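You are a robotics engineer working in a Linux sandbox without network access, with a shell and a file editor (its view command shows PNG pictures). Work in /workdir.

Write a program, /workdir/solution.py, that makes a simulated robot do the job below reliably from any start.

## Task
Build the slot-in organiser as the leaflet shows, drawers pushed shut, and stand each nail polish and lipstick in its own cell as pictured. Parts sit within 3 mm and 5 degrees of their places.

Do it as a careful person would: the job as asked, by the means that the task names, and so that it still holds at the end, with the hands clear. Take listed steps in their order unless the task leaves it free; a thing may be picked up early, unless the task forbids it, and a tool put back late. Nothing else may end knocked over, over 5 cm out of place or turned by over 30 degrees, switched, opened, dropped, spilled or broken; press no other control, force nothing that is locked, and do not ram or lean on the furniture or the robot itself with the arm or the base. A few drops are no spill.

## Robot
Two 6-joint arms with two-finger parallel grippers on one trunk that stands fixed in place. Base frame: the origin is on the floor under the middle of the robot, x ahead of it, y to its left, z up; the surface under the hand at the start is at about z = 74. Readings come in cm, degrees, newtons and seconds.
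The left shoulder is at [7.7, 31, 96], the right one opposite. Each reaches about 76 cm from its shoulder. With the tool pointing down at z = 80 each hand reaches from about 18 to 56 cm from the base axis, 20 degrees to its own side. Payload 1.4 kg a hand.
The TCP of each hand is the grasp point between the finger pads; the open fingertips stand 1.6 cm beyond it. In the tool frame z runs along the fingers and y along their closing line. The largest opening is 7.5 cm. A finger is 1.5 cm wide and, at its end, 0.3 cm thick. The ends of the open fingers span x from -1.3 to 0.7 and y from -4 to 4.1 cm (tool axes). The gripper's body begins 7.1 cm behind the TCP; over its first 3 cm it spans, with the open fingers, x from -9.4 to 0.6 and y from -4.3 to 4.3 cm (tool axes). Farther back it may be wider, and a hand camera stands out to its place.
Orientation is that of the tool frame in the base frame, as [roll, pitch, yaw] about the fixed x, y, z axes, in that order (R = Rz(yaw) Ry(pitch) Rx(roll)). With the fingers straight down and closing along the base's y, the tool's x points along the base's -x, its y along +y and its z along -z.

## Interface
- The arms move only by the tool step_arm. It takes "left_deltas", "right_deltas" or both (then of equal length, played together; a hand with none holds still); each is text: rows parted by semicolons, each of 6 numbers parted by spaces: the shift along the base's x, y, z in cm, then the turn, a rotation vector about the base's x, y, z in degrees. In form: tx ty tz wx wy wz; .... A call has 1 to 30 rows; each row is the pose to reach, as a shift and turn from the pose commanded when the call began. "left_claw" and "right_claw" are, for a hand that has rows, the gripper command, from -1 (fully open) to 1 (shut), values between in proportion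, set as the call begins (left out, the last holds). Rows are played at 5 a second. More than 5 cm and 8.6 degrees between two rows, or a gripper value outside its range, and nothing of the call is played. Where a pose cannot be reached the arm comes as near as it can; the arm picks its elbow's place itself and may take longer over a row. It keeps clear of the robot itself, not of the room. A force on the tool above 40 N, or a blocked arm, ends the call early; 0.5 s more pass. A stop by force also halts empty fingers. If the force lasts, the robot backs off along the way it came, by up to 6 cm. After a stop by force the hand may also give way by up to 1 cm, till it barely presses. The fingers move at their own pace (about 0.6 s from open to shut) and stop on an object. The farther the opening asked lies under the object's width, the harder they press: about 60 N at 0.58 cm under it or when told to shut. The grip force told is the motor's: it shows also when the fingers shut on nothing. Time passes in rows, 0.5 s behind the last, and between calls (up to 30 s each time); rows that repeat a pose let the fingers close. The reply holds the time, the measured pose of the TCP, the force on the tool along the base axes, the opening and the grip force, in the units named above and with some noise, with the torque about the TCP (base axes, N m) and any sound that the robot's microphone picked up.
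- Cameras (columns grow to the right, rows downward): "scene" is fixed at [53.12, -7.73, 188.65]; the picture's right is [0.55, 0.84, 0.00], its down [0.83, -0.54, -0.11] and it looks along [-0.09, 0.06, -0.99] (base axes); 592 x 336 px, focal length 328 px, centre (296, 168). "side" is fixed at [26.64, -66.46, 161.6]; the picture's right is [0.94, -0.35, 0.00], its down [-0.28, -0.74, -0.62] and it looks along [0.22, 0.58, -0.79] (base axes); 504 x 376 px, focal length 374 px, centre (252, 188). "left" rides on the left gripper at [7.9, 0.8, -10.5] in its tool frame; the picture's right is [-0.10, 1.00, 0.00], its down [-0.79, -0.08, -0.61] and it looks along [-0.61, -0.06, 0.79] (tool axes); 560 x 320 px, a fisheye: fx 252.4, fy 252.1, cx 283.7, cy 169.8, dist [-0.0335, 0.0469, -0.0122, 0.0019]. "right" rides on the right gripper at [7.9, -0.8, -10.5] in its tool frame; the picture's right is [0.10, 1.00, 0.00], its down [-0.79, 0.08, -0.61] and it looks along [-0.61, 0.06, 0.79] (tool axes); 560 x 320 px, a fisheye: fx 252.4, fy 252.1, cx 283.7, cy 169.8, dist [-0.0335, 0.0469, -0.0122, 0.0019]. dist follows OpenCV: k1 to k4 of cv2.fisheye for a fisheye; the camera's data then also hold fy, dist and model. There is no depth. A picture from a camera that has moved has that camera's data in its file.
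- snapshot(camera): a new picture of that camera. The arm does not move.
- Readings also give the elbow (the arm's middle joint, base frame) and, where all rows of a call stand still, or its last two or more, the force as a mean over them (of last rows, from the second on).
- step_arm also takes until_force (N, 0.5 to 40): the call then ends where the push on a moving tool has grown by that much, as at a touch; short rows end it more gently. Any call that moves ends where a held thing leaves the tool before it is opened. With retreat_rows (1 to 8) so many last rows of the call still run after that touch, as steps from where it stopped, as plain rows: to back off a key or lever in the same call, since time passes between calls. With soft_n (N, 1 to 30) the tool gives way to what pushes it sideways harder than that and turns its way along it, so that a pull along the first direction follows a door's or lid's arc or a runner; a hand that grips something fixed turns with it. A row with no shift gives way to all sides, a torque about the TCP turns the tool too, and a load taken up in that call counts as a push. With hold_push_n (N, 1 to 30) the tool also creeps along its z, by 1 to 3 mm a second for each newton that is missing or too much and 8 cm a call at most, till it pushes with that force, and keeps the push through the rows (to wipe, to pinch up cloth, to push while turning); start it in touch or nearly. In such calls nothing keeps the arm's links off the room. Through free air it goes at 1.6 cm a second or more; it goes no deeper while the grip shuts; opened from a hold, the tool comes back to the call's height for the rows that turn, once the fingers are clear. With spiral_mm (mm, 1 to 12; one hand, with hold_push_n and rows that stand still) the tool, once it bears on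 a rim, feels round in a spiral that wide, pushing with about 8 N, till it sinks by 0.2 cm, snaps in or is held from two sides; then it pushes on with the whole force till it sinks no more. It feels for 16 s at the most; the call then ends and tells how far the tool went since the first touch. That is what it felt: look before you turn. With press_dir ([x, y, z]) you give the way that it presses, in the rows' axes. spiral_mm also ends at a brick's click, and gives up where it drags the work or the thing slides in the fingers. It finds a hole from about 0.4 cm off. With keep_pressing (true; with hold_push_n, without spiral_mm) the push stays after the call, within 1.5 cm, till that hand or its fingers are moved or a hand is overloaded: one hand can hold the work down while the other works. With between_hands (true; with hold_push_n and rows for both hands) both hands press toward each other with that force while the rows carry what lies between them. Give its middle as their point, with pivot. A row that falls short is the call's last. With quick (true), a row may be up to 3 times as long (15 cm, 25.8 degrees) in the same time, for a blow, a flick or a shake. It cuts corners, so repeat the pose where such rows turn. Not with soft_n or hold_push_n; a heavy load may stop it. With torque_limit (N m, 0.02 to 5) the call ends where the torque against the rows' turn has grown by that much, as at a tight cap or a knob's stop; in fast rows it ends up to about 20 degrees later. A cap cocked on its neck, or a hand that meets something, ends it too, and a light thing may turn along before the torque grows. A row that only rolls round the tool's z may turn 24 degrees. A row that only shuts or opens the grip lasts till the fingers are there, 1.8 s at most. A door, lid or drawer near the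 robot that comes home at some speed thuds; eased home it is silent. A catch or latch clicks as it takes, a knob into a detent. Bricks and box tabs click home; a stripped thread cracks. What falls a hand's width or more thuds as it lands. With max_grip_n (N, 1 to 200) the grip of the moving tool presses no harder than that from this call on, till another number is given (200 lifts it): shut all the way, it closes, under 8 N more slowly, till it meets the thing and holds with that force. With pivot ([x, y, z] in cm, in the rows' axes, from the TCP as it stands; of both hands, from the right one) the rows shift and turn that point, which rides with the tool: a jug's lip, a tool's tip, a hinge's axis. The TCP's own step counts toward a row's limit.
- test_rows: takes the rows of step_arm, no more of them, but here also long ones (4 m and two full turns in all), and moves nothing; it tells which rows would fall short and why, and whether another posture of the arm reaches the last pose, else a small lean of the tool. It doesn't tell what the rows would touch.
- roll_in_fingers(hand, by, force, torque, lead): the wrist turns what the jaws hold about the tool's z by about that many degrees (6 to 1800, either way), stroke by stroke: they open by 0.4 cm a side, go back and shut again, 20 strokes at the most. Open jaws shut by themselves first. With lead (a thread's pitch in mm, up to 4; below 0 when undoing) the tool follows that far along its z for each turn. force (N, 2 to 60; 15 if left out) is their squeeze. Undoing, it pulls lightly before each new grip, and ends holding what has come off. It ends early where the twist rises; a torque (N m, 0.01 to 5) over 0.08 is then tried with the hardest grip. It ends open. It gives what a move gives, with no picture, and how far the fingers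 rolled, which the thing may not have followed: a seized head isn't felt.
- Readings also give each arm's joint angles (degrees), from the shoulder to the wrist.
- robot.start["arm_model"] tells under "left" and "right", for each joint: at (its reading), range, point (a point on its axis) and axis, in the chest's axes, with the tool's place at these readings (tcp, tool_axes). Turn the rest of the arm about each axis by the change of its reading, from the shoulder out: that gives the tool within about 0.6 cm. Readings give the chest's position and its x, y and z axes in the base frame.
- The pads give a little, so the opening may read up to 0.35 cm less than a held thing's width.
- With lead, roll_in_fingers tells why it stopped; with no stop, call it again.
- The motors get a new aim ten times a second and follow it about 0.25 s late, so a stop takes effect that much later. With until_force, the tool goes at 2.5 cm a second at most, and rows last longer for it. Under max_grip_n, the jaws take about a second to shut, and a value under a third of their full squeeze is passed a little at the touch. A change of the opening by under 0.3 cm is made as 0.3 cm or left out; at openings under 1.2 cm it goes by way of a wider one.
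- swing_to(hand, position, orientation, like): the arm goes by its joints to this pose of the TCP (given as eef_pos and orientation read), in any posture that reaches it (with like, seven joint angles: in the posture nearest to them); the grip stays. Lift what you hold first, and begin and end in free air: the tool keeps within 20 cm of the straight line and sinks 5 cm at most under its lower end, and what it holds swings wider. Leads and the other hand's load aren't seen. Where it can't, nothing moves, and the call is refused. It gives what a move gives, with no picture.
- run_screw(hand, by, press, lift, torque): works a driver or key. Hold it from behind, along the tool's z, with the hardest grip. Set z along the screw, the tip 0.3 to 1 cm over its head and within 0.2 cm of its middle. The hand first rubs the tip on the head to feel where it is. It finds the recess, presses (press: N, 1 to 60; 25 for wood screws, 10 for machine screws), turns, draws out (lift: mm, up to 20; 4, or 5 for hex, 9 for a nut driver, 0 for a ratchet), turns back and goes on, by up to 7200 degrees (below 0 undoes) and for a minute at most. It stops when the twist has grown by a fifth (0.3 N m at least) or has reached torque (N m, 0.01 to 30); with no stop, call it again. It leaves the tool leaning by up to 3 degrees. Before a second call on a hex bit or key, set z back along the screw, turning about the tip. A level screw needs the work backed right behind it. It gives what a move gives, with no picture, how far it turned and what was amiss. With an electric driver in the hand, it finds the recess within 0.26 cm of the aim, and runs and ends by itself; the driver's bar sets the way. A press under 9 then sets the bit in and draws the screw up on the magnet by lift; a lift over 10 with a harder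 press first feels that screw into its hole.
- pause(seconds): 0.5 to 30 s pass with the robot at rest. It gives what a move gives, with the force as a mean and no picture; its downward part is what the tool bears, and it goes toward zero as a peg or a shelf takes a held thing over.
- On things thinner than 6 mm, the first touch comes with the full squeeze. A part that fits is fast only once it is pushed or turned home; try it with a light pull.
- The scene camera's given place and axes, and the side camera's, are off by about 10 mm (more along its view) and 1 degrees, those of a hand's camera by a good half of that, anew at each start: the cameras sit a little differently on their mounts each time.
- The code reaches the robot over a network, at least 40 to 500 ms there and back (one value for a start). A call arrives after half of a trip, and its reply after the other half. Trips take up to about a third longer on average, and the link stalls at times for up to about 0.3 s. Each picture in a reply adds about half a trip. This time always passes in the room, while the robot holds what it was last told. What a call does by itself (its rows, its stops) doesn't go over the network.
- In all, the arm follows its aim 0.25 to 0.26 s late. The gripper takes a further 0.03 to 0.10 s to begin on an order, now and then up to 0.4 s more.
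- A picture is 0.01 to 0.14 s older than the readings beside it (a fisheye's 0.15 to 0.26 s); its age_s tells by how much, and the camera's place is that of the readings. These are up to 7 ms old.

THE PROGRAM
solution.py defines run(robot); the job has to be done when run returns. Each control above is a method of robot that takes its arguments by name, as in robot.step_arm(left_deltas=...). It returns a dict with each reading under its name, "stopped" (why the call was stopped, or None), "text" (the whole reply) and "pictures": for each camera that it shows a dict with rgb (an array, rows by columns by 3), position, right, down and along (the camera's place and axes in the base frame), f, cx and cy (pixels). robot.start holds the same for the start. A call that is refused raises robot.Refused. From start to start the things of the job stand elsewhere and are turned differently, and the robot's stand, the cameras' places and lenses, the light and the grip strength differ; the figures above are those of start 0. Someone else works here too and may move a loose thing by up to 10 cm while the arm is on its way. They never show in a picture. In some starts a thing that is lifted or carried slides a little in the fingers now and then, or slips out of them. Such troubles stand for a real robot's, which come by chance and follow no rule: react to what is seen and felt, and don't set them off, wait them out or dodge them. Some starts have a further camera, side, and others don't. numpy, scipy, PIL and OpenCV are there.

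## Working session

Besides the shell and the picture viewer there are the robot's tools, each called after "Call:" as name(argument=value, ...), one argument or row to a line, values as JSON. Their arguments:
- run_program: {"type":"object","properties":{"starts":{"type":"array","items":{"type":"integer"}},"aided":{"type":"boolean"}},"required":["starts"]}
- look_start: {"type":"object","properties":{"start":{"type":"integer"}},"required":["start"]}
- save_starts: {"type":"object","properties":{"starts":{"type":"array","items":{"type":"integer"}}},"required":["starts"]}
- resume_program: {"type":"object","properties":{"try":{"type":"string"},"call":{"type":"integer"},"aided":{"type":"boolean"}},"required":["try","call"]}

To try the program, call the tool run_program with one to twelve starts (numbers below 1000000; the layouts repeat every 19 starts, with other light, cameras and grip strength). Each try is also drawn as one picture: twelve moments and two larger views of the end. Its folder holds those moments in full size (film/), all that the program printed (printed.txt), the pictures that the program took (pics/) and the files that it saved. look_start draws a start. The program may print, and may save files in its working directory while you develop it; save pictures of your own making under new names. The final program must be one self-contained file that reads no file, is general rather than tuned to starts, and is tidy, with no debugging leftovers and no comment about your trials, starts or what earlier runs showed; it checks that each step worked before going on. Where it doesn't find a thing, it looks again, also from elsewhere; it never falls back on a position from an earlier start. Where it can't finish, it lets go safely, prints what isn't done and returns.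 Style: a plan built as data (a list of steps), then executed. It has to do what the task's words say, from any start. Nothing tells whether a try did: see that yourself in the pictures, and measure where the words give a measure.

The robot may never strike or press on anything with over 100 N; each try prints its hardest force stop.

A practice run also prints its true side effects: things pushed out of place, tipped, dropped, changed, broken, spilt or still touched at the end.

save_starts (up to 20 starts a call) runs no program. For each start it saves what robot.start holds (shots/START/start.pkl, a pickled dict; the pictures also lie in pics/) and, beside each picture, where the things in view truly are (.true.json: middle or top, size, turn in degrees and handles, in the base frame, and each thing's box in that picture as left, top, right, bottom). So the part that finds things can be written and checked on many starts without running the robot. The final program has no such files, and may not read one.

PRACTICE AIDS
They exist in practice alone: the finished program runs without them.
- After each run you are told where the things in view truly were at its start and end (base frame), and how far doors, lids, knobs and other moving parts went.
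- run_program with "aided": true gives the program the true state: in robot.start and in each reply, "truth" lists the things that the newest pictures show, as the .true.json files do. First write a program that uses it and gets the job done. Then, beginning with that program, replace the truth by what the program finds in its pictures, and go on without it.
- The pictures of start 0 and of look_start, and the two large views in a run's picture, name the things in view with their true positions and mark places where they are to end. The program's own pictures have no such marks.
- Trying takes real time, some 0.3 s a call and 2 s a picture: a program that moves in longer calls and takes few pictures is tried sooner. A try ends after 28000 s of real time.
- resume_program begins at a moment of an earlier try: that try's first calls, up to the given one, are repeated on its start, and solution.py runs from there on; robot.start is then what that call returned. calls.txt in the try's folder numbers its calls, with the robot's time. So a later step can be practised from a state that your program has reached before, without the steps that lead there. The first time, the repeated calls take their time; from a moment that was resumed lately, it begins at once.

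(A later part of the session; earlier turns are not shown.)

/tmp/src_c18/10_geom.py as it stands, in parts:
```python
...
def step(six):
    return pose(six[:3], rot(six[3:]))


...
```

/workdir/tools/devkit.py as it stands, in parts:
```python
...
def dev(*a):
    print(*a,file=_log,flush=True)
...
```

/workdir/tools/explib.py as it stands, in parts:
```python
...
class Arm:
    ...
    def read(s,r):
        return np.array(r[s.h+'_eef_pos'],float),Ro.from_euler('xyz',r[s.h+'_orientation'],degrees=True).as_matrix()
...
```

```bash
cd /workdir; cat src/82_handling.py
```

```text
# ----------------------------------------------------------------------------------------------
# Taking, dragging and setting down
# ----------------------------------------------------------------------------------------------

LIFTED = [[shift(z=2), np.eye(4)]]


class Lost(Failed):
    """A thing is not where it was taken to be."""

    def __init__(self, thing):
        super().__init__(f"the {thing.name} is not where it was")
        self.thing = thing


def company(world, *things):
    """These things, what carries them, and their neighbours."""
    group = list(things) + world.near(things[-1].centre, 7)
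    for thing in group:
        if isinstance(thing.on, Thing):
            group.append(thing.on)
    return list(dict.fromkeys(group))


def behold(world, arms, *things):
    """Looks at things and their neighbours; the things have to show."""
    sight = world.look(arms, company(world, *things)).adopt()
    for thing in reversed(things):
        if not sight.sure(thing, pieces=8):
            raise Lost(thing)
    return sight


def hover(world, arm, thing, at, then):
    """Brings a hand to a pose given in a thing's axes, by sight, as long as it can go on from there to another."""
    for _ in range(3):
        if arm.slack(thing.T @ np.array([at, then])).min() < 0:
            raise NoWay(f"the {thing.name} is just out of reach")
        world.glide(arm, [thing.T @ at])
        behold(world, [arm], thing)
        if apart(arm.T, thing.T @ at)[0] < 0.6:
            break


def reach_for(world, arm, thing, ways, grip, up=UP, press=0.0, shut=0.0):
    """Brings the open fingers round a thing from one of its sides, to a grip, both given in its axes; presses them down
    with so many newtons and shuts them. Gives the hand's pose before they shut."""
    top = (corners(thing.shape.hull) @ up).max()
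    if thing.shape is RACK:
        top = TRAY_FLOOR + (3 if world["middle divider"].on is thing else RAIL)
    closing = unit(grip[:3, 1] - up * (grip[:3, 1] @ up))
    back = unit(closing * (grip[:3, 2] @ closing) - grip[:3, 2])
    depth = (top - apply(grip, TIP * UP) @ up + 0.5) / (back @ up) + 0.3
    make_room(world, arm, [thing.T @ grip])
    approach(world, arm, shift(z=1.5) @ thing.T @ pose((depth + 2.5) * back) @ grip)
    thing.unsettle(STANDING)
    behold(world, [arm], thing)
    world.grip(arm, ways.opening)
    for aside in (0, 0.2, -0.2):
        hover(world, arm, thing, pose(depth * back + aside * closing) @ grip, grip)
        poses = [thing.T @ pose(far * back + aside * closing) @ grip for far in (depth - 0.6, 0)]
        above = thing.T[:3, :3] @ up
        world.move(arm, poses, 0.6, push=-press * above, spot=TIP * UP)
        before = arm.T
        if (arm.read - arm.aim)[:3, 3] @ above < 0.45:
            world.grip(arm, shut)
            if -min(0.45, ways.width * 0.6) < arm.opening - ways.width < 0.35 + 0.8 * abs(grip[:3, 1] @ up):
                return before
            world.grip(arm, ways.opening)
        world.move(arm, [pose(thing.T[:3, :3] @ back * depth) @ arm.T])
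        thing.unsettle(STANDING)
        thing.spread = np.maximum(thing.spread, LEANING * (thing.on is world["rack"]))
    thing.missed.append(grip)
    raise Failed(f"the fingers did not shut on the {thing.name}")


def seize(world, thing, hold):
    """Shuts a hand on a thing, which it then holds."""
    arm, ways = hold.arm, hold.ways
    grip, at = hold.take @ ways.taken[hold.index, hold.slant], ways.spots[hold.index]
    press = 1.5 * (thing.upset and ways is not GRASPS[thing.shape])
    before = reach_for(world, arm, thing, ways, grip, (hold.take @ at)[:3, 2], press)
    miss = offset(thing.T @ grip, before) * (1, 0, 1, 0, 1, 0)
    thing.put(arm, inv(ways.held[hold.index] @ step(miss)), IN_HAND, at, ways)
    arm.holds = thing


def pick(world, thing, hold):
    """Takes a thing and draws it clear of what it stood on or in."""
    seated = thing.rides_on(world["base"])
    seize(world, thing, hold)
    if seated:
        withdraw(world, hold.arm)
    else:
        world.move(hold.arm, [pose(0.9 * ((thing.T @ thing.pivot)[:3, 2] + UP)) @ hold.arm.T], 0.5)


def slipped(arm):
    """Whether what a hand is taken to hold has left its fingers."""
    return arm.holds is not None and arm.opening < arm.holds.ways.width * 0.4


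def seat_of(world, thing):
    parent, at = PLACES[thing.name]
    return world[parent].T @ at


def way_out(thing):
    return np.array([0, -1.0, 0]) if thing.shape is DRAWER else UP


def withdraw(world, arm):
    """Draws a held part straight out of its place, to where its strokes begin."""
    thing, seat = arm.holds, seat_of(world, arm.holds)
    back = np.abs(way_out(thing)) * (variants(thing.shape)[0][0].at - inv(seat) @ thing.T)[:3, 3]
    world.move(arm, [pose(seat[:3, :3] @ back) @ arm.T], 0.5)


def let_go(world, arm, on, at, spread):
    """Opens the fingers round what they hold, which now rests at a pose on something, and draws them back."""
    thing, ways, arm.holds = arm.holds, arm.holds.ways, None
    thing.put(on, at, spread)
    world.grip(arm, ways.width + 1.2)
    world.move(arm, [drawn_back(arm.T)], 0.8)


def drawn_back(T):
    return shift(z=0.7) @ T @ shift(z=-3.3)


def parking_spots(world, thing):
    """Free places for a part on the table or on the tray, the best first, with their costs. The spot at which it is held
    faces up."""
    stance = resting_on(thing, pose(R=thing.pivot[:3, :3].T))
    outline = apply(stance, corners(thing.shape.hull))[:, :2]
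    margin = 0.9 if tilt_of(stance) < 1 else 3.0
    low, high = outline.min(0) - margin, outline.max(0) + margin
    radius = min(2.5, (high - low).min() / 2)
    marks = [np.linspace(a + radius, b - radius, math.ceil((b - a - 2 * radius) / 4 - 1e-6) + 1) for a, b in zip(low, high)]
    feet = np.array([(x, y, 1, radius) for x, y in itertools.product(*marks)])
    yaws = [0] if isinstance(thing.shape, Round) and tilt_of(stance) < 1 else range(0, 360, 30)
    spots = np.array([flat(x, y, z, yaw) for x in range(26, 66, 2) for y in range(-70, 70, 2)
                      for z in [world.floor((x, y, TABLE))] for yaw in yaws])
    balls, tray = np.vstack([moved(T, feet) for T in spots]), world["tray"]
    gaps = [gaps_to_boxes(balls, other.T, other.shape.hull[None]) for other in world.known() + world.fixtures
            if other not in (thing, tray) and not other.held]
    kept = world.kept_free[world.kept_free[:, 2] - world.kept_free[:, 3] < TABLE + 9.5]
    gaps += [cKDTree(kept[kept[:, 3].round() == size, :2]).query(balls[:, :2])[0] - radius - max(1, size - 1)
             for size in np.unique(kept[:, 3].round())] + [world.on_table(balls) - 3.5]
    inside = (tray.shape.hull[1, :2] - np.abs(apply(inv(tray.T), balls[:, :3])[:, :2])).min(1)
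    gaps += [4 * (np.where(balls[:, 2] > TABLE + 1.25, inside, -inside) - radius)]
    gap = np.min(gaps, 0).reshape(len(spots), -1).min(1)
    spots, gap = spots[gap > 1], gap[gap > 1]
    costs = 6 / gap + 0.04 * np.linalg.norm(spots[:, :3, 3] - thing.centre, axis=1)
    best = np.argsort(costs)[:1500]
    return spots[best] @ stance, costs[best]


def onward(world, thing, spots):
    """The costs of carrying a part on from each of some places to where it belongs."""
    ways, goal = GRASPS[thing.shape], world.site @ place_on_base(thing.name)
    costs = [giving(arm, ways, spots, LIFTED).min(1) + giving(arm, ways, goal, stations(thing.shape)).min(0) + ways.costs
             for arm in world.arms]
    return np.minimum(np.min(costs, (0, 2)), 12 + 0.2 * np.linalg.norm(spots[:, :3, 3] - goal[:3, 3], axis=1))


def park(world, thing):
    """Sets a part down at a free place from which it can be taken to where it belongs."""
    if awkward(world, thing):
        take_up(world, thing)
    ways, (spots, costs) = thing.ways, parking_spots(world, thing)
    costs += onward(world, thing, spots)
    if thing.held:
        poses = spots[:, None] @ ways.turns @ inv(thing.at)
        now = crowding(world, strain(thing.on, poses, 2), shift(z=0.35) @ poses, ways.width + 1.2, [thing])
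        spots, costs = spots @ ways.turns[now.argmin(1)], costs + now.min(1)
    else:
        costs += np.min([giving(arm, ways, spots, LIFTED).min(1) + taking(arm, ways, thing.T).min((0, 2)) + ways.costs
                         for arm in world.arms], (0, 2))
    for T in spots[np.argsort(costs)[:min(8, np.isfinite(costs).sum())]]:
        hold = None if thing.held else choose(world, thing, T, LIFTED)
        if hold:
            pick(world, thing, hold)
        if thing.held:
            return set_down(world, thing.on, T @ hold.give if hold else T)
    raise Failed(f"no free place for the {thing.name}")


def set_down(world, arm, T):
    thing = arm.holds
    approach(world, arm, shift(z=2) @ T @ inv(thing.at))
    world.look([arm], company(world, thing)).adopt()
    world.move(arm, [shift(z=0.4) @ T @ inv(thing.at)], 0.6)
    world.move(arm, [T @ inv(thing.at)], 0.15, push=-1.5 * UP)
    world.relax(arm)
    thing.upset = tilt_of(T) > 1
    let_go(world, arm, None, levelled(thing.T, T, thing.middle), ROUGH / 2)
    behold(world, [arm], thing)


def in_the_way(world, balls, margin=1.0):
    return [thing for thing in world.small() if gaps_to_boxes(balls, thing.T, thing.shape.hull[None]).min() < margin]


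def clear(world, balls, but=()):
    """Parks the bottles and drawers that stand among some balls."""
    kept, world.kept_free = world.kept_free, np.vstack([world.kept_free, balls])
    try:
        for thing in in_the_way(world, balls):
            if thing not in but:
                park(world, thing)
    finally:
        world.kept_free = kept


def glide_path(start, goal, via=None, long_way=False):
    """Poses on the table from one to another: straight, or by a point at which all the turning is done."""
    angle = wrap(yaw_of(goal) - yaw_of(start))
    angle -= long_way * math.copysign(360, angle)
    marks = [np.r_[start[:2, 3], 0], np.r_[goal[:2, 3], angle]]
    if via is not None:
        marks[1:1] = [np.r_[via, 0], np.r_[via, angle]]
    rows = [marks[0]]
    for a, b in zip(marks, marks[1:]):
        rows += list(np.linspace(a, b, math.ceil(np.linalg.norm((b - a) / (2.5, 2.5, 12))) + 1)[1:])
    return np.array([flat(x, y, TABLE, yaw_of(start) + yaw) for x, y, yaw in rows])


def drags(world, thing, path, crowded):
    """The cheapest series of grips that drag a thing along a path: their cost, and for each the arm, the grip and
    the poses."""
    ways, but = GRASPS[thing.shape], [thing, world["middle divider"]] + world.small()
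    grips = ways.taken.reshape(-1, 4, 4)
    fixed = (ways.costs[:, None] + ways.slant_costs).ravel() + shyness(thing, grips)
    poses = path[:, None] @ grips
    costs = np.array([strain(arm, poses, 1.5) + fixed for arm in world.arms])
    if crowded:
        costs[costs > np.sort(costs, axis=2)[:, :, 150:151]] = np.inf
        costs = np.array([crowding(world, each, shift(z=0.9) @ poses, ways.opening, but) for each in costs])
    plans = {len(path) - 1: (0.0, [])}
    for first in reversed(range(len(path) - 1)):
        worst, plans[first] = np.maximum.accumulate(costs[:, first:], axis=1), (np.inf, [])
        for last in range(first + 1, len(path)):
            side, k = np.unravel_index(np.argmin(worst[:, last - first]), worst[:, 0].shape)
            cost = 3 + worst[side, last - first, k] + plans[last][0]
            if cost < plans[first][0]:
                plans[first] = (cost, [(world.arms[side], grips[k], path[first:last + 1])] + plans[last][1])
    return plans[0]


def drag(world, thing, arm, grip, path, pull):
    """Pinches a lip or a rail of a thing and slides it along a path, pulling with so many newtons."""
    riders = [other for other in world.small() if world.floor(other.centre) > TABLE and thing.shape is RACK
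              and (np.abs(apply(inv(thing.T), other.centre)[:2]) < thing.shape.hull[1, :2]).all()]
    swept = [moved(T, thing.balls) for T in path[1:]]
    hand = np.vstack([moved(T @ grip @ shift(z=-back), hand_balls(OPEN / 2)) for T in path for back in (0, 3)])
    first = len(hand) // len(path)
    clear(world, np.vstack(swept + [hand]), but=set(riders) - set(in_the_way(world, hand[:first], 0.5)))
    riders = [other for other in riders if other.T[2, 3] > TABLE + 0.25]
    press, shut = (3.5, GRASPS[RACK].width - 0.22) if thing.shape is RACK else (1.0, 0.0)
    reach_for(world, arm, thing, thing.ways, grip, UP, press, shut)
    before, held = thing.T, inv(arm.T) @ thing.T
    way = pull * unit(path[-1][:3, 3] - path[0][:3, 3])
    try:
        world.move(arm, [T @ inv(held) for T in path[1:]], 0.9, 3.5, push=way - press * UP, spot=TIP * UP)
    finally:
        now = arm.T @ held
        thing.put(None, flat(*now[:2, 3], TABLE, yaw_of(now)), ROUGH / 2)
        for other in riders:
            other.put(None, thing.T @ inv(before) @ other.T, ROUGH / 2)
        world.relax(arm)
        world.grip(arm, thing.ways.opening)
        world.move(arm, [arm.within_reach(shift(z=1.5) @ arm.T @ shift(z=-4))])
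    behold(world, [arm], thing)
```

View /workdir/runs/046_start89/L0480.jpg

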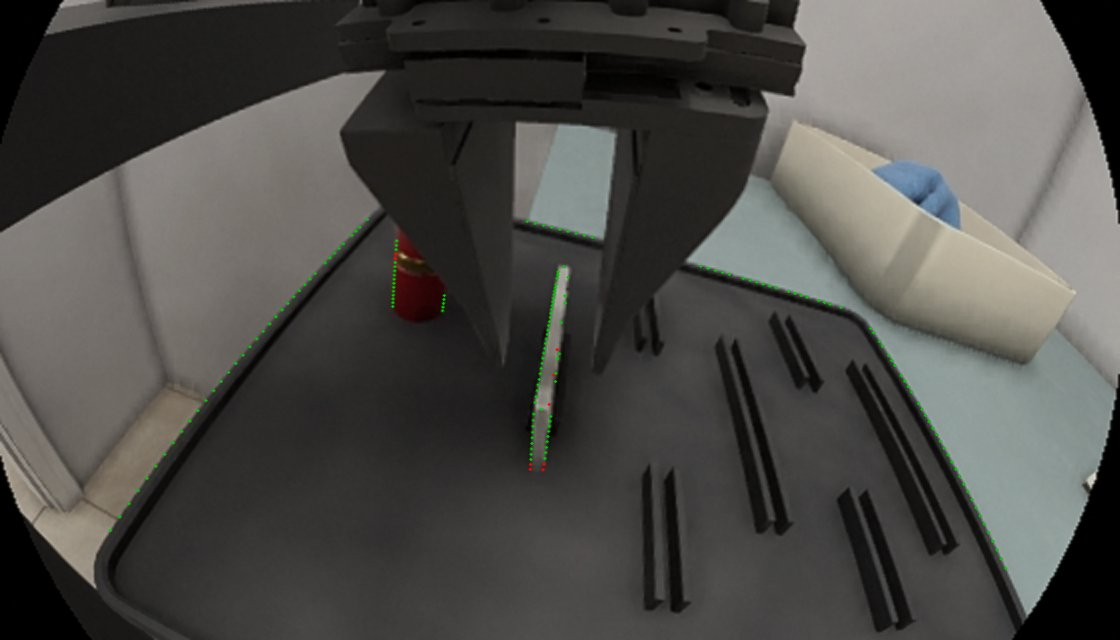

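```bash
cd /workdir; cat > tools/lifts.py <<'EOF'
import re,glob,sys,collections,numpy as np
R=collections.defaultdict(list)
for f in sorted(glob.glob('/workdir/runs/04[0-9]_*/dev.txt')+glob.glob('/workdir/runs/03[5-9]_*/dev.txt')+glob.glob('/workdir/runs/0[5-9]*/dev.txt')):
    L=open(f).read().split('\n'); step=''; state=0
    for l in L:
        if l.startswith('##'): step=' '.join(l.split()[3:-1]); state=0
        if 'SEIZE' in l: state=1; sz=l; hand=l.split()[1][0]
        m=re.match(r' +c(\d+) t\d+ (\w) n\d+ at\[(.*?)\] off\[(.*?)\] F\[(.*?)\] w([\d.]+)/(\d+)',l)
        if m and state and m[2]==hand:
            if state==1 and int(m[7])>20: state=2; g=(float(m[6]),np.array(m[4].split(),float))
            elif state==2:
                if int(m[7])>20: R[step.split()[-1] if step else ''].append((np.array(m[4].split(),float),f.split('/')[-2],m[1],g,float(m[6]),step)); state=0
                else: state=1
for k,v in R.items():
    z=np.array([x[0][2] for x in v]); n=np.array([np.linalg.norm(x[0][:3]) for x in v])
    print(k,len(v),'z pct',np.percentile(z,[0,1,5,50,95]).round(2),'norm',np.percentile(n,[50,95,99,100]).round(2))
    for x in sorted(v,key=lambda x:x[0][2])[:4]:
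        if x[0][2]<-0.6: print('    ',x[1],x[2],x[5],x[0],x[3][0],x[4])
EOF
python3 tools/lifts.py; grep -n "RAIL\b\|^RAILS\|TRAY_FLOOR =" src/30_shapes.py; sed -n '/^RAILS/,/^$/p' src/30_shapes.py
```

```text
rack 48 z pct [-0.3  -0.3  -0.29 -0.16  0.01] norm [0.18 0.31 0.32 0.32]
panel 48 z pct [-0.45 -0.45 -0.44 -0.16  0.12] norm [0.24 0.46 0.47 0.48]
side 97 z pct [-0.42 -0.36 -0.34 -0.18  0.07] norm [0.22 0.36 0.44 0.45]
base 45 z pct [-0.37 -0.36 -0.34 -0.18 -0.04] norm [0.21 0.38 0.44 0.46]
deck 47 z pct [-0.42 -0.38 -0.32 -0.08  0.22] norm [0.2  0.36 0.5  0.55]
drawer 96 z pct [-0.54 -0.48 -0.39 -0.21  0.  ] norm [0.28 0.43 0.48 0.56]
divider 166 z pct [-1.58 -0.62 -0.33 -0.14  0.07] norm [0.19 0.38 0.68 1.71]
     046_start89 483 middle divider [-0.48 -0.46 -1.58 -0.8   1.7  -0.9 ] 0.34 0.32
     035_start60 654 left divider [-0.07 -0.04 -1.    0.1   0.5   0.  ] 0.31 0.31
polish 163 z pct [-0.56 -0.51 -0.37 -0.17  0.04] norm [0.24 0.41 0.55 0.59]
lipstick 170 z pct [-0.54 -0.44 -0.3  -0.13  0.08] norm [0.19 0.36 0.51 3.41]
177:TRAY_FLOOR, RAIL = 0.5, 0.8
178:RAILS = {"back panel": (BACK, 0, 12.25), "left side": (SIDE, -6.3, 7.85), "right side": (SIDE, 6.3, 7.85),
184:    ribs = [slab(1.2 * shape.hull[1, 0], 0.3, TRAY_FLOOR, TRAY_FLOOR + RAIL, x, y + side * (shape.hull[1, 1] + 0.25))
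RAILS = {"back panel": (BACK, 0, 12.25), "left side": (SIDE, -6.3, 7.85), "right side": (SIDE, 6.3, 7.85),
         "long divider": (LONG, 0, 3.45), "left divider": (SHORT, -6, -0.75), "right divider": (SHORT, 6, -0.75),
         "middle divider": (SHORT, 0, -4.95)}
```

```bash
cd /workdir; cat src/50_arm.py src/72_motion.py
```

```text
# ----------------------------------------------------------------------------------------------
# The arms
# ----------------------------------------------------------------------------------------------

DOWN = turn(y=180)
LIMITS = np.array([[-148, 173], [-88, 118], [22, 175], [-88, 88], [2, 178], [-118, 118]], float)
UPPER_ARM, FOREARM, ELBOW_SET = 26.4, math.hypot(24.5, 6), math.degrees(math.atan2(6, 24.5))
WRIST = np.array([-4.4, 0, -16.63])
STIFFNESS = np.array([80, 80, 80, 10, 10, 10]) * RAD  # N m for a degree that a joint trails its command
FRICTION = np.array([0.12, 0.33, 0.12, 0.18, 0.2, 0.22])  # degrees that a joint trails as it moves
REST = np.array([-40.0, -15.0, 105.0, 80.0, 90.0, 0.0])


@functools.lru_cache
def hand_balls(opening):
    """Balls (x, y, z, radius) that fill the fingers, the gripper and its camera, in the tool's axes."""
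    x0, x1, thick, z = np.array(FINGER)[::-1].T
    balls = []
    for at in (1.4, 0.9, 0.4, -0.3, -1.1, -2.1, -3.3, -4.7, -6.2):
        radius, low, high = np.interp(at, z, thick) / 2, np.interp(at, z, x0), np.interp(at, z, x1)
        across = np.linspace(low + radius, high - radius, max(3, round((high - low) / (2.2 * radius + 0.3))))
        balls += [(x, side * (opening / 2 + radius), at, radius) for x in across for side in (-1, 1)]
    balls += [(x, y, -8.6, 1.7) for x in (-7.9, -5.6, -3.2, -0.9) for y in (-3.2, -1.1, 1.1, 3.2)]
    balls += [(-4.4, y, -12, 3.6) for y in (-1.5, 1.5)] + [(2, 0, -12.5, 2.4), (5, 0, -13, 2.4), (8.5, 0, -11.5, 2.9)]
    return np.array(balls + [(*WRIST, 4.6)])


BULK = np.array([(x, y, -8.6, 1.7) for x in (-7.9, -0.9) for y in (-3.2, 3.2)] + [(8.5, 0, -11.5, 2.9), (-4.4, 0, -12, 4.6)])


def trunk_gaps(points, radii):
    """The distance from balls to the plate that the arms stand on."""
    ahead, above = points[..., 0] - 16.0, points[..., 2] - 88.5
    return np.hypot(np.maximum(ahead, 0), np.maximum(above, 0)) + np.minimum(np.maximum(ahead, above), 0) - radii


class Arm:
    """One arm: its kinematics, its readings, and how far the hand truly lies from them."""

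    def __init__(self, name, start):
        self.name, self.side = name, 1 if name == "right" else -1
        self.foot, self.wall = np.array([6.0, -30.0 * self.side, 96.0]), -100.0 * self.side
        self.take(start)
        self.aim, self.sent = self.read.copy(), self.read.copy()
        self.joints, self.drag = self.solve(self.read)[0], np.zeros(6)
        self.push, self.spot, self.trim = np.zeros(3), np.zeros(3), np.zeros(3)
        self.lens = Picture(start["pictures"][name])
        self.given_mount = inv(self.read) @ self.lens.T
        self.mount = self.given_mount.copy()
        self.looks, self.errors = np.zeros((0, 4, 4)), np.zeros((0, 6))
        self.doubt = np.diag([0.5, 0.5, 0.5, 2.2, 2.2, 2.2]) ** 2
        self.seen_at = self.read.copy()
        self.holds, self.adrift = None, False

    def take(self, reply):
        """Takes over the readings of a reply."""
        angles = reply[self.name + "_orientation"]
        self.read = pose(reply[self.name + "_eef_pos"], Rotation.from_euler("xyz", angles, degrees=True).as_matrix())
        self.opening = reply[self.name + "_grip_width"]
        self.squeeze = reply[self.name + "_gripper_force"]
        self.force = np.array(reply[self.name + "_wrist_force"], float)
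        self.angles = reply[self.name + "_joint angles"]

    def solve(self, T):
        """Joint angles for one pose or many, and the slack to the limits of reach (about cm; below 0 if beyond)."""
        R = T[..., :3, :3]
        W = T[..., :3, 3] + R @ WRIST - self.foot
        phi = np.arctan2(W[..., 1], W[..., 0])
        c, s = np.cos(phi), np.sin(phi)
        out, across = c[..., None] * R[..., 0, :] + s[..., None] * R[..., 1, :], c[..., None] * R[..., 1, :]
        across = across - s[..., None] * R[..., 0, :]
        pitch = np.arctan2(-out[..., 2], -R[..., 2, 2])
        swing, roll = np.arcsin(np.clip(across[..., 2], -1, 1)), np.arctan2(-across[..., 0], across[..., 1])
        r, z = np.hypot(W[..., 0], W[..., 1]) - 2 + 7.4 * np.sin(pitch), W[..., 2] + 7.4 * np.cos(pitch)
        a, b, far = UPPER_ARM, FOREARM, np.hypot(r, z)
        span = np.minimum(far, a + b - 0.15)
        shoulder = np.arctan2(r, z) - np.arccos(np.clip((a * a + span * span - b * b) / (2 * a * span), -1, 1))
        elbow = np.arccos(np.clip((span * span - a * a - b * b) / (2 * a * b), -1, 1)) + ELBOW_SET * RAD
        q = np.stack([self.side * phi, shoulder, elbow, pitch - shoulder - elbow + math.pi,
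                      math.pi / 2 - self.side * swing, -self.side * roll], -1) / RAD
        room = np.minimum(q - LIMITS[:, 0] + (0, 0, 90, 0, 0, 0), LIMITS[:, 1] - q).min(-1)
        return q, np.minimum(a + b - far, room / 5)

    def slack(self, true):
        """How far one true pose or many are from the limits of reach, from the trunk and from the wall. The limits hold
        for the readings as well."""
        T = self.reading(true)
        bulk = BULK[:, :3] @ np.swapaxes(T[..., :3, :3], -1, -2) + T[..., None, :3, 3]
        gaps = np.minimum(trunk_gaps(bulk, BULK[:, 3]) + 0.5, self.wall_gaps(bulk, BULK[:, 3]) - 1)
        return np.min([self.solve(true)[1], self.solve(T)[1], gaps.min(-1)], 0)

    def wall_gaps(self, points, radii):
        """The distance from balls to the wall at this arm's end of the table; the links need more room there."""
        return self.side * (points[..., 1] - self.wall) - radii - np.where(radii > 4, 5.5, 1)

    def links(self, q):
        """The tool's pose for joint angles, and the places of shoulder, elbow, forearm's end and wrist."""
        plane, pitch = rot((0, 0, self.side * q[0])), q[1] + q[2] + q[3] - 180
        parts = [(0, (2, 0, 0)), (q[1], (0, 0, UPPER_ARM)), (q[1] + q[2] - 90, (24.5, 0, 6)), (pitch, (0, 0, -7.4))]
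        points = self.foot + np.cumsum([plane @ rot((0, angle, 0)) @ part for angle, part in parts], 0)
        R = plane @ rot((0, pitch, 0)) @ rot((self.side * (90 - q[4]), 0, 0)) @ rot((0, 0, -self.side * q[5]))
        R = R @ DOWN[:3, :3]
        return pose(points[3] - R @ WRIST, R), points

    def jacobian(self, q):
        """The shift (cm) and turn (degrees) of the tool for a degree of each joint, in the room's axes."""
        T, points = self.links(q)
        plane = rot((0, 0, self.side * q[0]))
        swing = plane @ rot((0, q[1] + q[2] + q[3] - 180, 0))[:, 0]
        axes = np.array([self.side * UP, *[plane[:, 1]] * 3, -self.side * swing, self.side * T[:3, 2]])
        levers = T[:3, 3] - np.array([self.foot, *points, points[3]])
        return np.vstack([np.cross(axes, levers).T * RAD, axes.T])

    def command(self, read, push, spot):
        """The pose to ask for so that the soft joints get to a reading against their friction, bear what the hand
        holds and push with a force (room axes) at a spot (tool axes)."""
        q = np.clip(self.solve(read)[0], *LIMITS.T)
        self.drag, self.joints = np.clip(self.drag + (q - self.joints) / 0.15, -1, 1), q
        forces = [(push, spot)]
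        if self.holds:
            forces.append((self.holds.weight * UP, apply(self.holds.at, self.holds.middle)))
        J = self.jacobian(q)
        torque = sum(force @ J[:3] / RAD + np.cross(read[:3, :3] @ at, force) @ J[3:] for force, at in forces) / 100
        trimmed = self.solve(pose(self.trim) @ read)[0]
        return self.links(np.clip(trimmed + FRICTION * self.drag + torque / STIFFNESS, *LIMITS.T))[0]

    def balls(self, T, opening):
        """Balls round the hand and the links of the arm, in the room."""
        shoulder, elbow, end, _ = self.links(self.solve(T)[0])[1]
        links = np.vstack([np.linspace(shoulder, elbow, 5)[2:], np.linspace(elbow, end, 6)[1:]])
        return np.vstack([moved(T, hand_balls(round(opening, 1))), np.c_[links, np.full(len(links), 4.6)]])

    def laden(self, T):
        """Balls round the arm as it is now and what it holds, at another pose."""
        load = [moved(T @ self.holds.at, self.holds.balls)] if self.holds else []
        return np.vstack([self.balls(T, self.opening)] + load)

    def plane(self, T):
        """The turn of the plane that the arm works in at a pose."""
        W = apply(T, WRIST) - self.foot
        return rot((0, 0, math.atan2(W[1], W[0]) / RAD))

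    def error(self, read):
        """The error to expect at one reading or amid many, in the axes of the arm's plane: near the last look the
        one seen there, else a mean in which recent looks from like poses count most."""
        if not len(self.looks):
            return np.zeros(6)
        unlike = (((self.looks - read.reshape(-1, 4, 4).mean(0))[:, :3] / (1.4, 1.4, 1.4, 15)) ** 2).sum((1, 2))
        weights = 1 / (0.3 + unlike + np.arange(len(unlike))[::-1] / 60) ** 2
        return self.errors[-1] + ramp(unlike[-1], 0.3, 1.5) * (weights @ self.errors / weights.sum() - self.errors[-1])

    def true(self, read):
        """The true pose for a reading."""
        plane, error = self.plane(read), self.error(read)
        return pose(read[:3, 3] + plane @ error[:3], rot(plane @ error[3:]) @ read[:3, :3])

    def reading(self, true):
        """The readings at which the hand has one true pose or many."""
        read = np.array(true)
        for _ in range(3 if read.ndim == 2 else 1):
            W, error = read[..., :3, 3] + read[..., :3, :3] @ WRIST - self.foot, self.error(read)
            phi = np.arctan2(W[..., 1], W[..., 0])
            c, s, zero = np.cos(phi), np.sin(phi), 0 * phi
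            plane = np.stack([c, -s, zero, s, c, zero, zero, zero, zero + 1], -1).reshape(np.shape(phi) + (3, 3))
            read[..., :3, 3] = true[..., :3, 3] - plane @ error[:3]
            read[..., :3, :3] = plane @ rot(-error[3:]) @ np.swapaxes(plane, -1, -2) @ true[..., :3, :3]
        return read

    @property
    def T(self):
        return self.true(self.read)

    def spread(self, wider=1.0):
        """The covariance of the true pose, in the tool's axes; it grows with the way since the last look."""
        far, angle = np.array(apart(self.seen_at, self.read)) + 8 * (wider - 1)
        shifted, turned = min(0.5, 0.06 + 0.015 * far + 0.005 * angle), min(1.6, 0.2 + 0.025 * far + 0.012 * angle)
        grown = self.doubt + np.diag([shifted] * 3 + [turned] * 3) ** 2 * wider**2
        return rotated(grown, self.read[:3, :3].T @ self.plane(self.read))

    def learn(self, true, covariance):
        """Takes over a true pose that was seen."""
        back = self.plane(self.read).T
        error = np.r_[back @ (true[:3, 3] - self.read[:3, 3]), back @ rotvec(true[:3, :3] @ self.read[:3, :3].T)]
        self.looks, self.errors = np.vstack([self.looks, self.read[None]]), np.vstack([self.errors, error])
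        self.doubt, self.seen_at = rotated(covariance, back @ self.read[:3, :3]), self.read.copy()

    def outward(self, T, lean):
        """A pose leant about its TCP so that the fingers point away from the arm's foot."""
        way = unit((T[:3, 3] - self.foot) * (1, 1, 0))
        return about(T[:3, 3], lean * np.cross(way, UP)) @ T

    def within_reach(self, T):
        """A true pose, leant outward as little as it takes to reach it."""
        leant = np.array([self.outward(T, lean) for lean in range(0, 42, 2)])
        return leant[np.argmax(np.minimum(self.slack(leant), 1.2))]


def paced(start, poses, pace, turning):
    """One pose for each row along a list of poses: at most `pace` cm and `turning` degrees from row to row."""
    poses = [start] + list(poses)
    costs = [max(far / pace, angle / turning, 1e-6) for far, angle in map(apart, poses, poses[1:])]
    marks = np.r_[0, np.cumsum(costs)]
    count = max(1, math.ceil(marks[-1] - 1e-3))
    if count > 3:
        speeds = np.r_[0.3, 0.7, np.ones(count - 2), 0.7, 0.3]
    else:
        speeds = np.ones(count)
    rows = []
    for mark in np.cumsum(speeds) / speeds.sum() * marks[-1]:
        k = min(np.searchsorted(marks, mark), len(costs))
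        rows.append(blend(poses[k - 1], poses[k], min(1.0, (mark - marks[k - 1]) / costs[k - 1])))
    return rows




# ----------------------------------------------------------------------------------------------
# Ways through the room, and places to look from
# ----------------------------------------------------------------------------------------------

LIFTS = sorted(itertools.product((0, 4, 8, 13, 19), repeat=2), key=sum)
ARMS_APART, CLEARANCE = 7.5, 3.0
ASTRAY = np.array([(2.3 * math.cos(angle), 2.3 * math.sin(angle), 0, 0) for angle in np.arange(8) * math.pi / 4])
AIMS = np.array([turn(z=bearing) @ turn(y=tilt) @ turn(z=roll) @ DOWN for bearing in range(0, 360, 20)
                 for tilt in (10, 25, 40, 55, 70, 82) for roll in range(0, 360, 30)])


class NoWay(Failed):
    """A move that was not begun, for want of a clear way."""


def by_joints(arm, waypoints):
    """True poses, a few degrees of the joints apart, through some waypoints."""
    joints = [np.clip(arm.solve(arm.reading(T))[0], *LIMITS.T) for T in waypoints]
    poses = []
    for a, b in zip(joints, joints[1:]):
        count = math.ceil(np.abs((b - a) / (3, 3, 3, 5, 5, 8)).max() - 1e-3)
        poses += [arm.true(arm.links(q)[0]) for q in np.linspace(a, b, count + 1)[1:]]
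    return poses or [waypoints[-1]]


def between_arms(world, arm, poses):
    """The gap to the other arm at each pose."""
    other = world.other(arm)
    balls = other.laden(other.T)
    return np.array([gaps_to_balls(arm.laden(T), balls).min() for T in poses])


def detours(arm, start, goal):
    """Waypoints to try between two poses: lifts first, then the tucked posture, then ways round at random."""
    def beside(T, way):
        return arm.within_reach(pose(way) @ T) if np.any(way) else T

    for up, down in LIFTS:
        yield [beside(start, up * UP), beside(goal, down * UP)]
    tucked = np.r_[arm.solve(arm.aim)[0][0] / 2 + arm.solve(goal)[0][0] / 2, REST[1:]]
    for lift in (0, 5, 12):
        yield [beside(start, lift * UP), arm.true(arm.links(tucked)[0]), beside(goal, lift * UP)]
    for first, second in np.random.default_rng(0).normal(5 * UP, 7, (50, 2, 3)):
        yield [beside(start, first), beside(goal, second * (0.5, 0.5, 1))]


def route(world, arm, goal, alone):
    """The lowest way to a pose that keeps well clear of everything, or else the clearest; None if all touch."""
    def gaps(poses):
        gap = world.gaps(np.vstack([arm.laden(T) for T in poses])).reshape(len(poses), -1).min(1)
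        return gap if alone else np.minimum(gap, between_arms(world, arm, poses) - ARMS_APART + CLEARANCE)

    start, best = arm.true(arm.aim), (-np.inf, None)
    ends = gaps([start, goal])
    for count, way in enumerate(detours(arm, start, goal)):
        if best[0] > 0 or best[1] and count > len(LIFTS) + 2:
            break
        poses = by_joints(arm, [start, *way, goal])
        gone = cdist([T[:3, 3] for T in poses], [start[:3, 3], goal[:3, 3]])
        gap, wanted = gaps(poses), np.minimum(CLEARANCE, (ends + 0.3 * gone).min(1)) - 0.25
        if (gap > np.minimum(0.4, wanted)).all() and (gap - wanted).min() > best[0]:
            best = ((gap - wanted).min(), poses)
    return best[1]


def travel(world, arm, goal):
    """Takes a hand to a pose by a clear way; an empty other hand makes room."""
    other = world.other(arm)
    poses = route(world, arm, goal, alone=not other.holds and not resting(other))
    if not poses:
        raise NoWay(f"no clear way for the {arm.name} hand")
    make_room(world, arm, poses)
    arm.trim *= 0.5
    world.glide(arm, poses, 3.0, 7.0, learning=0)


def approach(world, arm, T):
    """Takes a hand towards a pose. After a long way without a look it stops as far above it as it takes to be off
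    sideways without touching anything."""
    def safe(stage):
        return world.gaps_to_things((arm.laden(stage) + ASTRAY[:, None]).reshape(-1, 4)).min() > 0.3

    stages = [arm.within_reach(shift(z=lift) @ T) for lift in (0, 2, 4, 6, 8, 10)]
    far = apart(arm.true(arm.seen_at), T)
    stages = filter(safe, stages) if far[0] > 10 or far[1] > 25 else iter(stages)
    travel(world, arm, next(stages, arm.within_reach(T)))


def resting(arm):
    return np.abs(arm.joints - REST).max() < 5


def rest(world, arm):
    if not resting(arm):
        poses = route(world, arm, arm.true(arm.links(REST)[0]), alone=False)
        if not poses:
            raise NoWay(f"no clear way back for the {arm.name} hand")
        world.move(arm, poses, 3.0, 7.0, rest=2)


def make_room(world, arm, poses):
    """Sends the other hand to its rest if it is close to where this one is going to work."""
    if not world.other(arm).holds and between_arms(world, arm, poses).min() < ARMS_APART + 1:
        rest(world, world.other(arm))


def vantages(world, arm, points, far=24.0, height=50.0, across=None, spare=()):
    """Poses, with their costs, from which a hand's camera sees points from about this far and this many degrees
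    above, if it can along a level direction, and that leave room for the other hand at some spare poses."""
    target, other, hand = points.mean(0), world.other(arm), hand_balls(OPEN)
    poses = np.vstack([pose(target) @ AIMS @ shift(0.45 * d - 7.9, 0, 10.5 - 0.89 * d)
                       for d in far + np.array([-3, 2, 8, 15])])
    sight, joints = target - (poses @ arm.mount)[:, :3, 3], arm.solve(poses)[0]
    distance = np.linalg.norm(sight, axis=1)
    costs = strain(arm, poses) + np.abs(distance - far) / 6 + np.abs(joints[:, 5] - arm.joints[5]) / 200
    costs += ((np.arcsin(-sight[:, 2] / distance) / RAD - height) / 20) ** 2 + np.maximum(joints[:, 0] - 45, 0) / 10
    if across is not None:
        costs += 2.5 * (1 - np.abs(unit(sight[:, :2]) @ unit(across[:2])))
    screens = [(thing.shape, thing.T) for thing in world.near(target, 10)]
    order, busy, found = np.argsort(costs)[:np.isfinite(costs).sum()], np.zeros((0, 4)), []
    if other.holds or len(spare):
        screens.append((Gripper(other.opening), other.T))
        busy = np.vstack([other.laden(T) for T in [other.T, *spare]])
        for ball in hand[hand[:, 3] > 2]:
            spots = np.c_[poses[order, :3, :3] @ ball[:3] + poses[order, :3, 3], np.full(len(order), ball[3])]
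            order = order[gaps_to_balls(spots, busy) > ARMS_APART + 0.5]
    for k in order[:400][world.room(poses[order[:400]], hand) > 3]:
        if len(found) < 60 and not (len(busy) and gaps_to_balls(arm.balls(poses[k], OPEN), busy).min() < ARMS_APART + 0.5):
            eye = (poses[k] @ arm.mount)[:3, 3]
            hidden = np.any([shape.hides(apply(inv(T), eye), apply(inv(T), points)) for shape, T in screens], 0)
            found.append((costs[k] + 5 * np.mean(hidden), arm, poses[k]))
    return found


def look_from(world, arms, points, **wishes):
    """Takes the hand that does it best to a place from which it sees points."""
    places, tried = [place for arm in arms for place in vantages(world, arm, points, **wishes)], []
    for _, arm, T in sorted(places, key=lambda place: place[0]):
        if len(tried) < 6 and all(apart(T, U)[0] > 6 for U in tried):
            tried.append(T)
            try:
                travel(world, arm, T)
            except (NoWay, Blocked):
                continue
            if not arm.holds:
                world.grip(arm, OPEN)
            return arm
    raise NoWay("there is no place to look from")
```

```bash
cd /workdir; cat src/75_survey.py; grep -n -B12 -A8 "^    c654 " runs/035_start60/dev.txt | cut -c1-170
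```

```text
# ----------------------------------------------------------------------------------------------
# Finding the things
# ----------------------------------------------------------------------------------------------

FOUND = 1.0


class Missing(Failed):
    """A thing that a search of the whole table did not show."""


def resting_on(thing, turned):
    """The pose of a thing that is turned and rests on the ground, with its middle over the origin."""
    return pose(-np.r_[apply(turned, thing.middle)[:2], apply(turned, corners(thing.shape.hull))[:, 2].min()]) @ turned


def top_points(thing):
    points = apply(thing.T, corners(thing.shape.hull) * (1.02, 1.02, 1.05))
    return points[np.argsort(points[:, 2])[4:]]


def searching(world, picture, T, but=()):
    """A search in which the things already known are accounted for."""
    search = Search(world, picture, T)
    for thing in world.known() + world.fixtures:
        if thing.shape not in (TRAY, RACK) and not any(thing is other or thing.rides_on(other) for other in but):
            search.claim(thing)
    return search


def pick_out(search, thing, least=FOUND, **where):
    """Looks for a thing in a picture, and takes over its pose if it shows well enough."""
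    merit, T = search.find(thing, **where) or (0, None)
    if merit > least:
        thing.put(None, T, FALLEN if thing.upset else ROUGH)
        search.claim(thing)
    return merit > least


def alike(thing, T):
    """The poses at which a thing has much the same outline as at T."""
    if thing.shape is DRAWER:
        return [T @ about((0, 0.79, 0), angle * UP) for angle in range(0, 360, 90)]
    if thing.name in POLISHES:
        return [T]
    axes = np.eye(3) if thing.shape is SIDE else [UP] if thing.shape in (BASE, DECK, RACK) else [(1, 0, 0)] * thing.upset
    return [T] + [T @ about(thing.middle, 180 * np.array(axis)) for axis in axes]


def decisive(marks):
    """Whether the marks of how a thing may face leave one way only."""
    second, first = np.sort(marks)[-2:]
    return second < 0.08 < first or second < -0.08


def read_scene(world):
    """Finds the table, the trays, what else stands there and the parts in the fixed camera's picture."""
    picture = world.picture("scene", balance=True)
    search, rack, tray = Search(world, picture, picture.T), world["rack"], world["tray"]
    cells = search.table()
    world.top, world.left.wall = ConvexHull(cells).equations, float(cells[:, 1].max())
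    world.right.wall = world.left.wall - TABLE_LENGTH
    if not (pick_out(search, rack, 0.6) and pick_out(search, tray, 0.6)):
        raise Failed("the trays are not to be seen")
    if len(search.share("wood", rack)) > len(search.share("wood", tray)):
        rack.at, tray.at = tray.at, rack.at
    if np.sum(search.share("white", rack)[:, 1]) < 0:
        rack.at = rack.at @ turn(z=180)
    for name, (_, x, y) in RAILS.items():
        world[name].put(rack, shift(x, y, TRAY_FLOOR), RAILED)
    world.fixtures = search.fixtures()
    search = searching(world, picture, picture.T, but=[world[name] for name in RAILS])
    pick_out(search, world["deck"], near=tray.centre, within=20)
    for thing in world.things.values():
        if thing.at is None:
            pick_out(search, thing)


def inspect(world, thing, height=52):
    """Looks at a thing whose place is roughly known with a hand's camera, and finds where and which way round it
    stands. Gives the search in that picture, or None if the thing does not show there."""
    far, before = 22 + 0.4 * np.ptp(thing.shape.hull, axis=0).max(), thing.at
    arm = look_from(world, [arm for arm in world.arms if not arm.holds], top_points(thing), far=far, height=height,
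                    across=thing.T[:3, 1] if thing.shape is DECK else None)
    picture = world.hand_picture(arm, balance=True)
    riders = [other for other in world.known() if other.rides_on(thing)]
    search = Search(world, picture, arm.T @ arm.mount)
    for other in world.known():
        if other is not thing and other.shape is thing.shape:
            search.claim(other)
    figure = Thing(thing.name, BUILT) if world["deck"].on is thing else thing
    found, sights = search.find(figure, near=thing.centre, within=14), []
    for T in [before] + [min(alike(thing, T), key=lambda each: apart(each, before)[1]) for T in (found or ())[1:]]:
        thing.put(None, T, ROUGH)
        sight = sighting(world, {arm: picture}, [thing] + riders)
        sights.append((sight.merit(), T, sight))
    _, T, sight = max(sights, key=lambda each: each[0])
    thing.put(None, T, ROUGH)
    if thing.shape in (BASE, DECK, DRAWER) and not riders:
        search, poses = searching(world, picture, sight.views[arm].T, but=[thing]), alike(thing, sight.nodes[thing].T)
        marks = np.array([search.facing(thing, T) for T in poses])
        if not decisive(marks):
            thing.put(None, before, ROUGH)
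            return None
        sight.nodes[thing].T = poses[np.argmax(marks)]
        thing.put(None, sight.nodes[thing].T, ROUGH)
    earlier = min(alike(thing, before), key=lambda each: apart(each, thing.at)[1])
    if (np.array(apart(earlier, thing.at)) < (5, 10)).all():
        thing.put(None, earlier, ROUGH / (1, 1, 1, 1, 1, 4))
    if not sight.settle().settle().adopt().sure(thing):
        thing.put(None, before, ROUGH)
        return None
    return searching(world, picture, arm.T @ arm.mount)


def search_from(world, thing, points, **wishes):
    """A search for a thing in the picture of a free hand that looks at points, and is placed by what else it sees."""
    arm = look_from(world, [arm for arm in world.arms if not arm.holds], points, **wishes)
    picture, before, thing.at = world.hand_picture(arm), thing.at, None
    sighting(world, {arm: picture}, world.near(points.mean(0), 9, 30)).adopt()
    thing.at = before
    return searching(world, picture, arm.T @ arm.mount, but=[thing])


def examine(world, thing):
    """Finds how an upset thing lies near where it is taken to be, from pictures taken from several sides; the fewer
    there are, the better it has to show in them. Tells whether it shows there."""
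    views, across = [], None
    for height, enough in ((72, np.inf), (45, 1.95), (45, 1.5), (60, 1.3), (30, FOUND)):
        views.append(search_from(world, thing, top_points(thing), far=26 if views else 32, height=height, across=across))
        across = rot(70 * UP) @ (thing.centre - views[-1].T[:3, 3])
        hunt = Hunt(thing, views[-3:], thing.centre, 25)
        merit, T = hunt.best(thing.T)
        if merit < FOUND:
            if len(views) > 1:
                return False
            continue
        poses = [hunt.judged(U)[1] for U in alike(thing, T)]
        marks = np.array([sum(view.facing(thing, U) for view in views) for U in poses])
        thing.put(None, poses[np.argmax(marks)], ALOFT / 2.5)
        if merit + hunt.merits(T[None])[0] > enough and (thing.name in POLISHES or decisive(marks)):
            if tilt_of(thing.T) < 5 and thing.T[2, 3] < world.floor(thing.centre) + 0.4 and thing.name not in RAILS:
                thing.upset = False
                thing.put(None, flat(*thing.T[:2, 3], world.floor(thing.centre), yaw_of(thing.T)), ROUGH / 2)
            return True
    return False


def searches(world, thing):
    """Searches for a thing: in the fixed camera's picture, then with the hands all over the table."""
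    for arm in world.arms:
        if not arm.holds:
            rest(world, arm)
    picture = world.picture("scene")
    yield searching(world, picture, pose(world.scene_shift) @ picture.T, but=[thing])
    spots = np.array([(x, y, TABLE + 2) for x in (36, 56) for y in range(-60, 61, 20)])
    for point in sorted(spots, key=lambda each: 0 if thing.at is None else np.linalg.norm(each - thing.centre)):
        try:
            yield search_from(world, thing, point + corners(box(-8, 8, -8, 8, 0, 0)), far=32, height=60)
        except NoWay:
            continue


def locate(world, thing):
    """Finds a loose thing: near where it is taken to be, or else anywhere. Gives the search that showed it."""
    def close_look(*heights):
        if thing.upset:
            return examine(world, thing)
        return next(filter(None, (inspect(world, thing, height) for height in heights)), None)

    found = thing.at is not None and close_look(52, 35, 70)
    for search in () if found else searches(world, thing):
        found = pick_out(search, thing) and close_look(52, 35)
        if found:
            break
    if not found:
        raise Missing(f"the {thing.name} is nowhere to be seen")
    return found


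def survey(world):
    """Sets up the cameras and finds every part."""
    for arm in world.arms:
        if not world.calibrate(arm, [(arm.lens, arm.opening)]):
            world.calibrate(arm, [(world.picture(arm.name), arm.opening)])
        world.move(arm, by_joints(arm, [arm.T, arm.links(REST)[0]]), 3.0, 7.0)
    read_scene(world)
    seen, shifts = [], []
    for thing in map(world.things.get, ["rack", "deck", "base"] + DRAWERS):
        before = None if thing in seen or thing.at is None else thing.centre
        search = locate(world, thing)
        seen.append(thing)
        if before is not None:
            shifts.append((thing.centre - before + world.scene_shift) * (1, 1, 0))
        change, world.scene_shift = np.median(shifts, 0) - world.scene_shift, np.median(shifts, 0)
        world.top[:, 2] -= world.top[:, :2] @ change[:2]
        for arm in world.arms:
            arm.wall += change[1]
        for other in world.known() + world.fixtures:
            if other not in seen and other.on is None:
                other.at = pose(change) @ other.at
        for other in world.things.values():
            if other.at is None and pick_out(search, other):
                seen.append(other)
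    for thing in world.things.values():
        if thing.at is None:
            locate(world, thing)
    world.rack_home = world["rack"].T
1215-## 13 fit_in left divider 0
1216-  SEIZE left ways 0 cost 3.7 [-2.1 0.0 1.9] tool tilt 16
1217-    c646 t1487 r n21 at[21.0 -42.5 103.3] off[0.05 0.02 0.24 -0.2 0.0 0.3] F[0 0 1] w1.60/0
1218-    c647 t1492 l n21 at[46.8 23.9 83.7] off[0.13 -0.03 0.16 0.1 0.2 -0.1] F[-1 1 -1] w7.39/0
1219-  L648 0.2s l[0.17 0.03 0.07 -0.2 0.4 0.8] | lefdiv 0.84/40 rac 0.80/59 middiv 0.80/82 oralip 0.98/46 rigdiv 0.88/13 redlip 0.94/50
1220-     truth lefdiv err[-0.88 -0.20 0.06] yaw -88.9/-90 tilt 8.9/8
1221-    c649 t1494 l n4 at[46.8 24.0 83.7] off[0.12 -0.02 0.15 0.2 0.5 0.1] F[-1 0 0] w2.49/0
1222-    c650 t1497 l n9 at[46.8 24.8 79.9] off[0.20 0.02 0.20 0.2 -0.1 -0.2] F[-1 1 -0] w2.49/0
1223-  L651 0.2s l[-0.02 0.04 0.10 0.1 0.1 0.1] | lefdiv 0.85/43 rac 0.79/60 middiv 0.66/98 rigdiv 0.84/27 redlip 0.93/60
1224-     truth lefdiv err[-0.95 -0.33 0.06] yaw -89.0/-90 tilt 9.3/8
1225-    c652 t1500 l n8 at[46.3 25.2 78.0] off[0.08 0.04 0.04 0.2 0.2 -0.2] F[-0 -0 1] w2.49/0
1226-    c653 t1502 l n4 at[46.3 25.2 78.0] off[0.07 0.05 0.04 0.4 0.2 -0.2] F[-1 -1 0] w0.31/55
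1227:    c654 t1504 l n8 at[46.4 25.1 78.8] off[-0.07 -0.04 -1.00 0.1 0.5 0.0] F[-0 -0 -4] w0.31/55
1228-    c655 t1506 l n4 at[46.5 22.2 84.5] off[0.05 0.10 -0.15 0.4 0.1 -0.1] F[4 -0 -1] w0.31/55
1229-  DROP left divider 4 [45.8 24.2 82.5]
1230-    c656 t1507 l n3 at[45.9 16.6 86.4] off[-0.16 -0.02 -0.05 0.3 0.0 -0.1] F[-3 0 -0] w1.40/0
1231-    c657 t1509 l n4 at[46.1 16.6 86.7] off[0.04 -0.02 0.26 0.3 -0.3 -0.2] F[-0 0 0] w0.00/43
1232-FAILED dropped
1233-== f13_0 call 657 cpu 151
1234-## 13 fit_in left divider 1
1235-    c658 t1510 l n2 at[46.1 16.6 86.6] off[0.04 -0.05 0.17 0.2 -0.4 -0.2] F[0 0 0] w1.20/0
```

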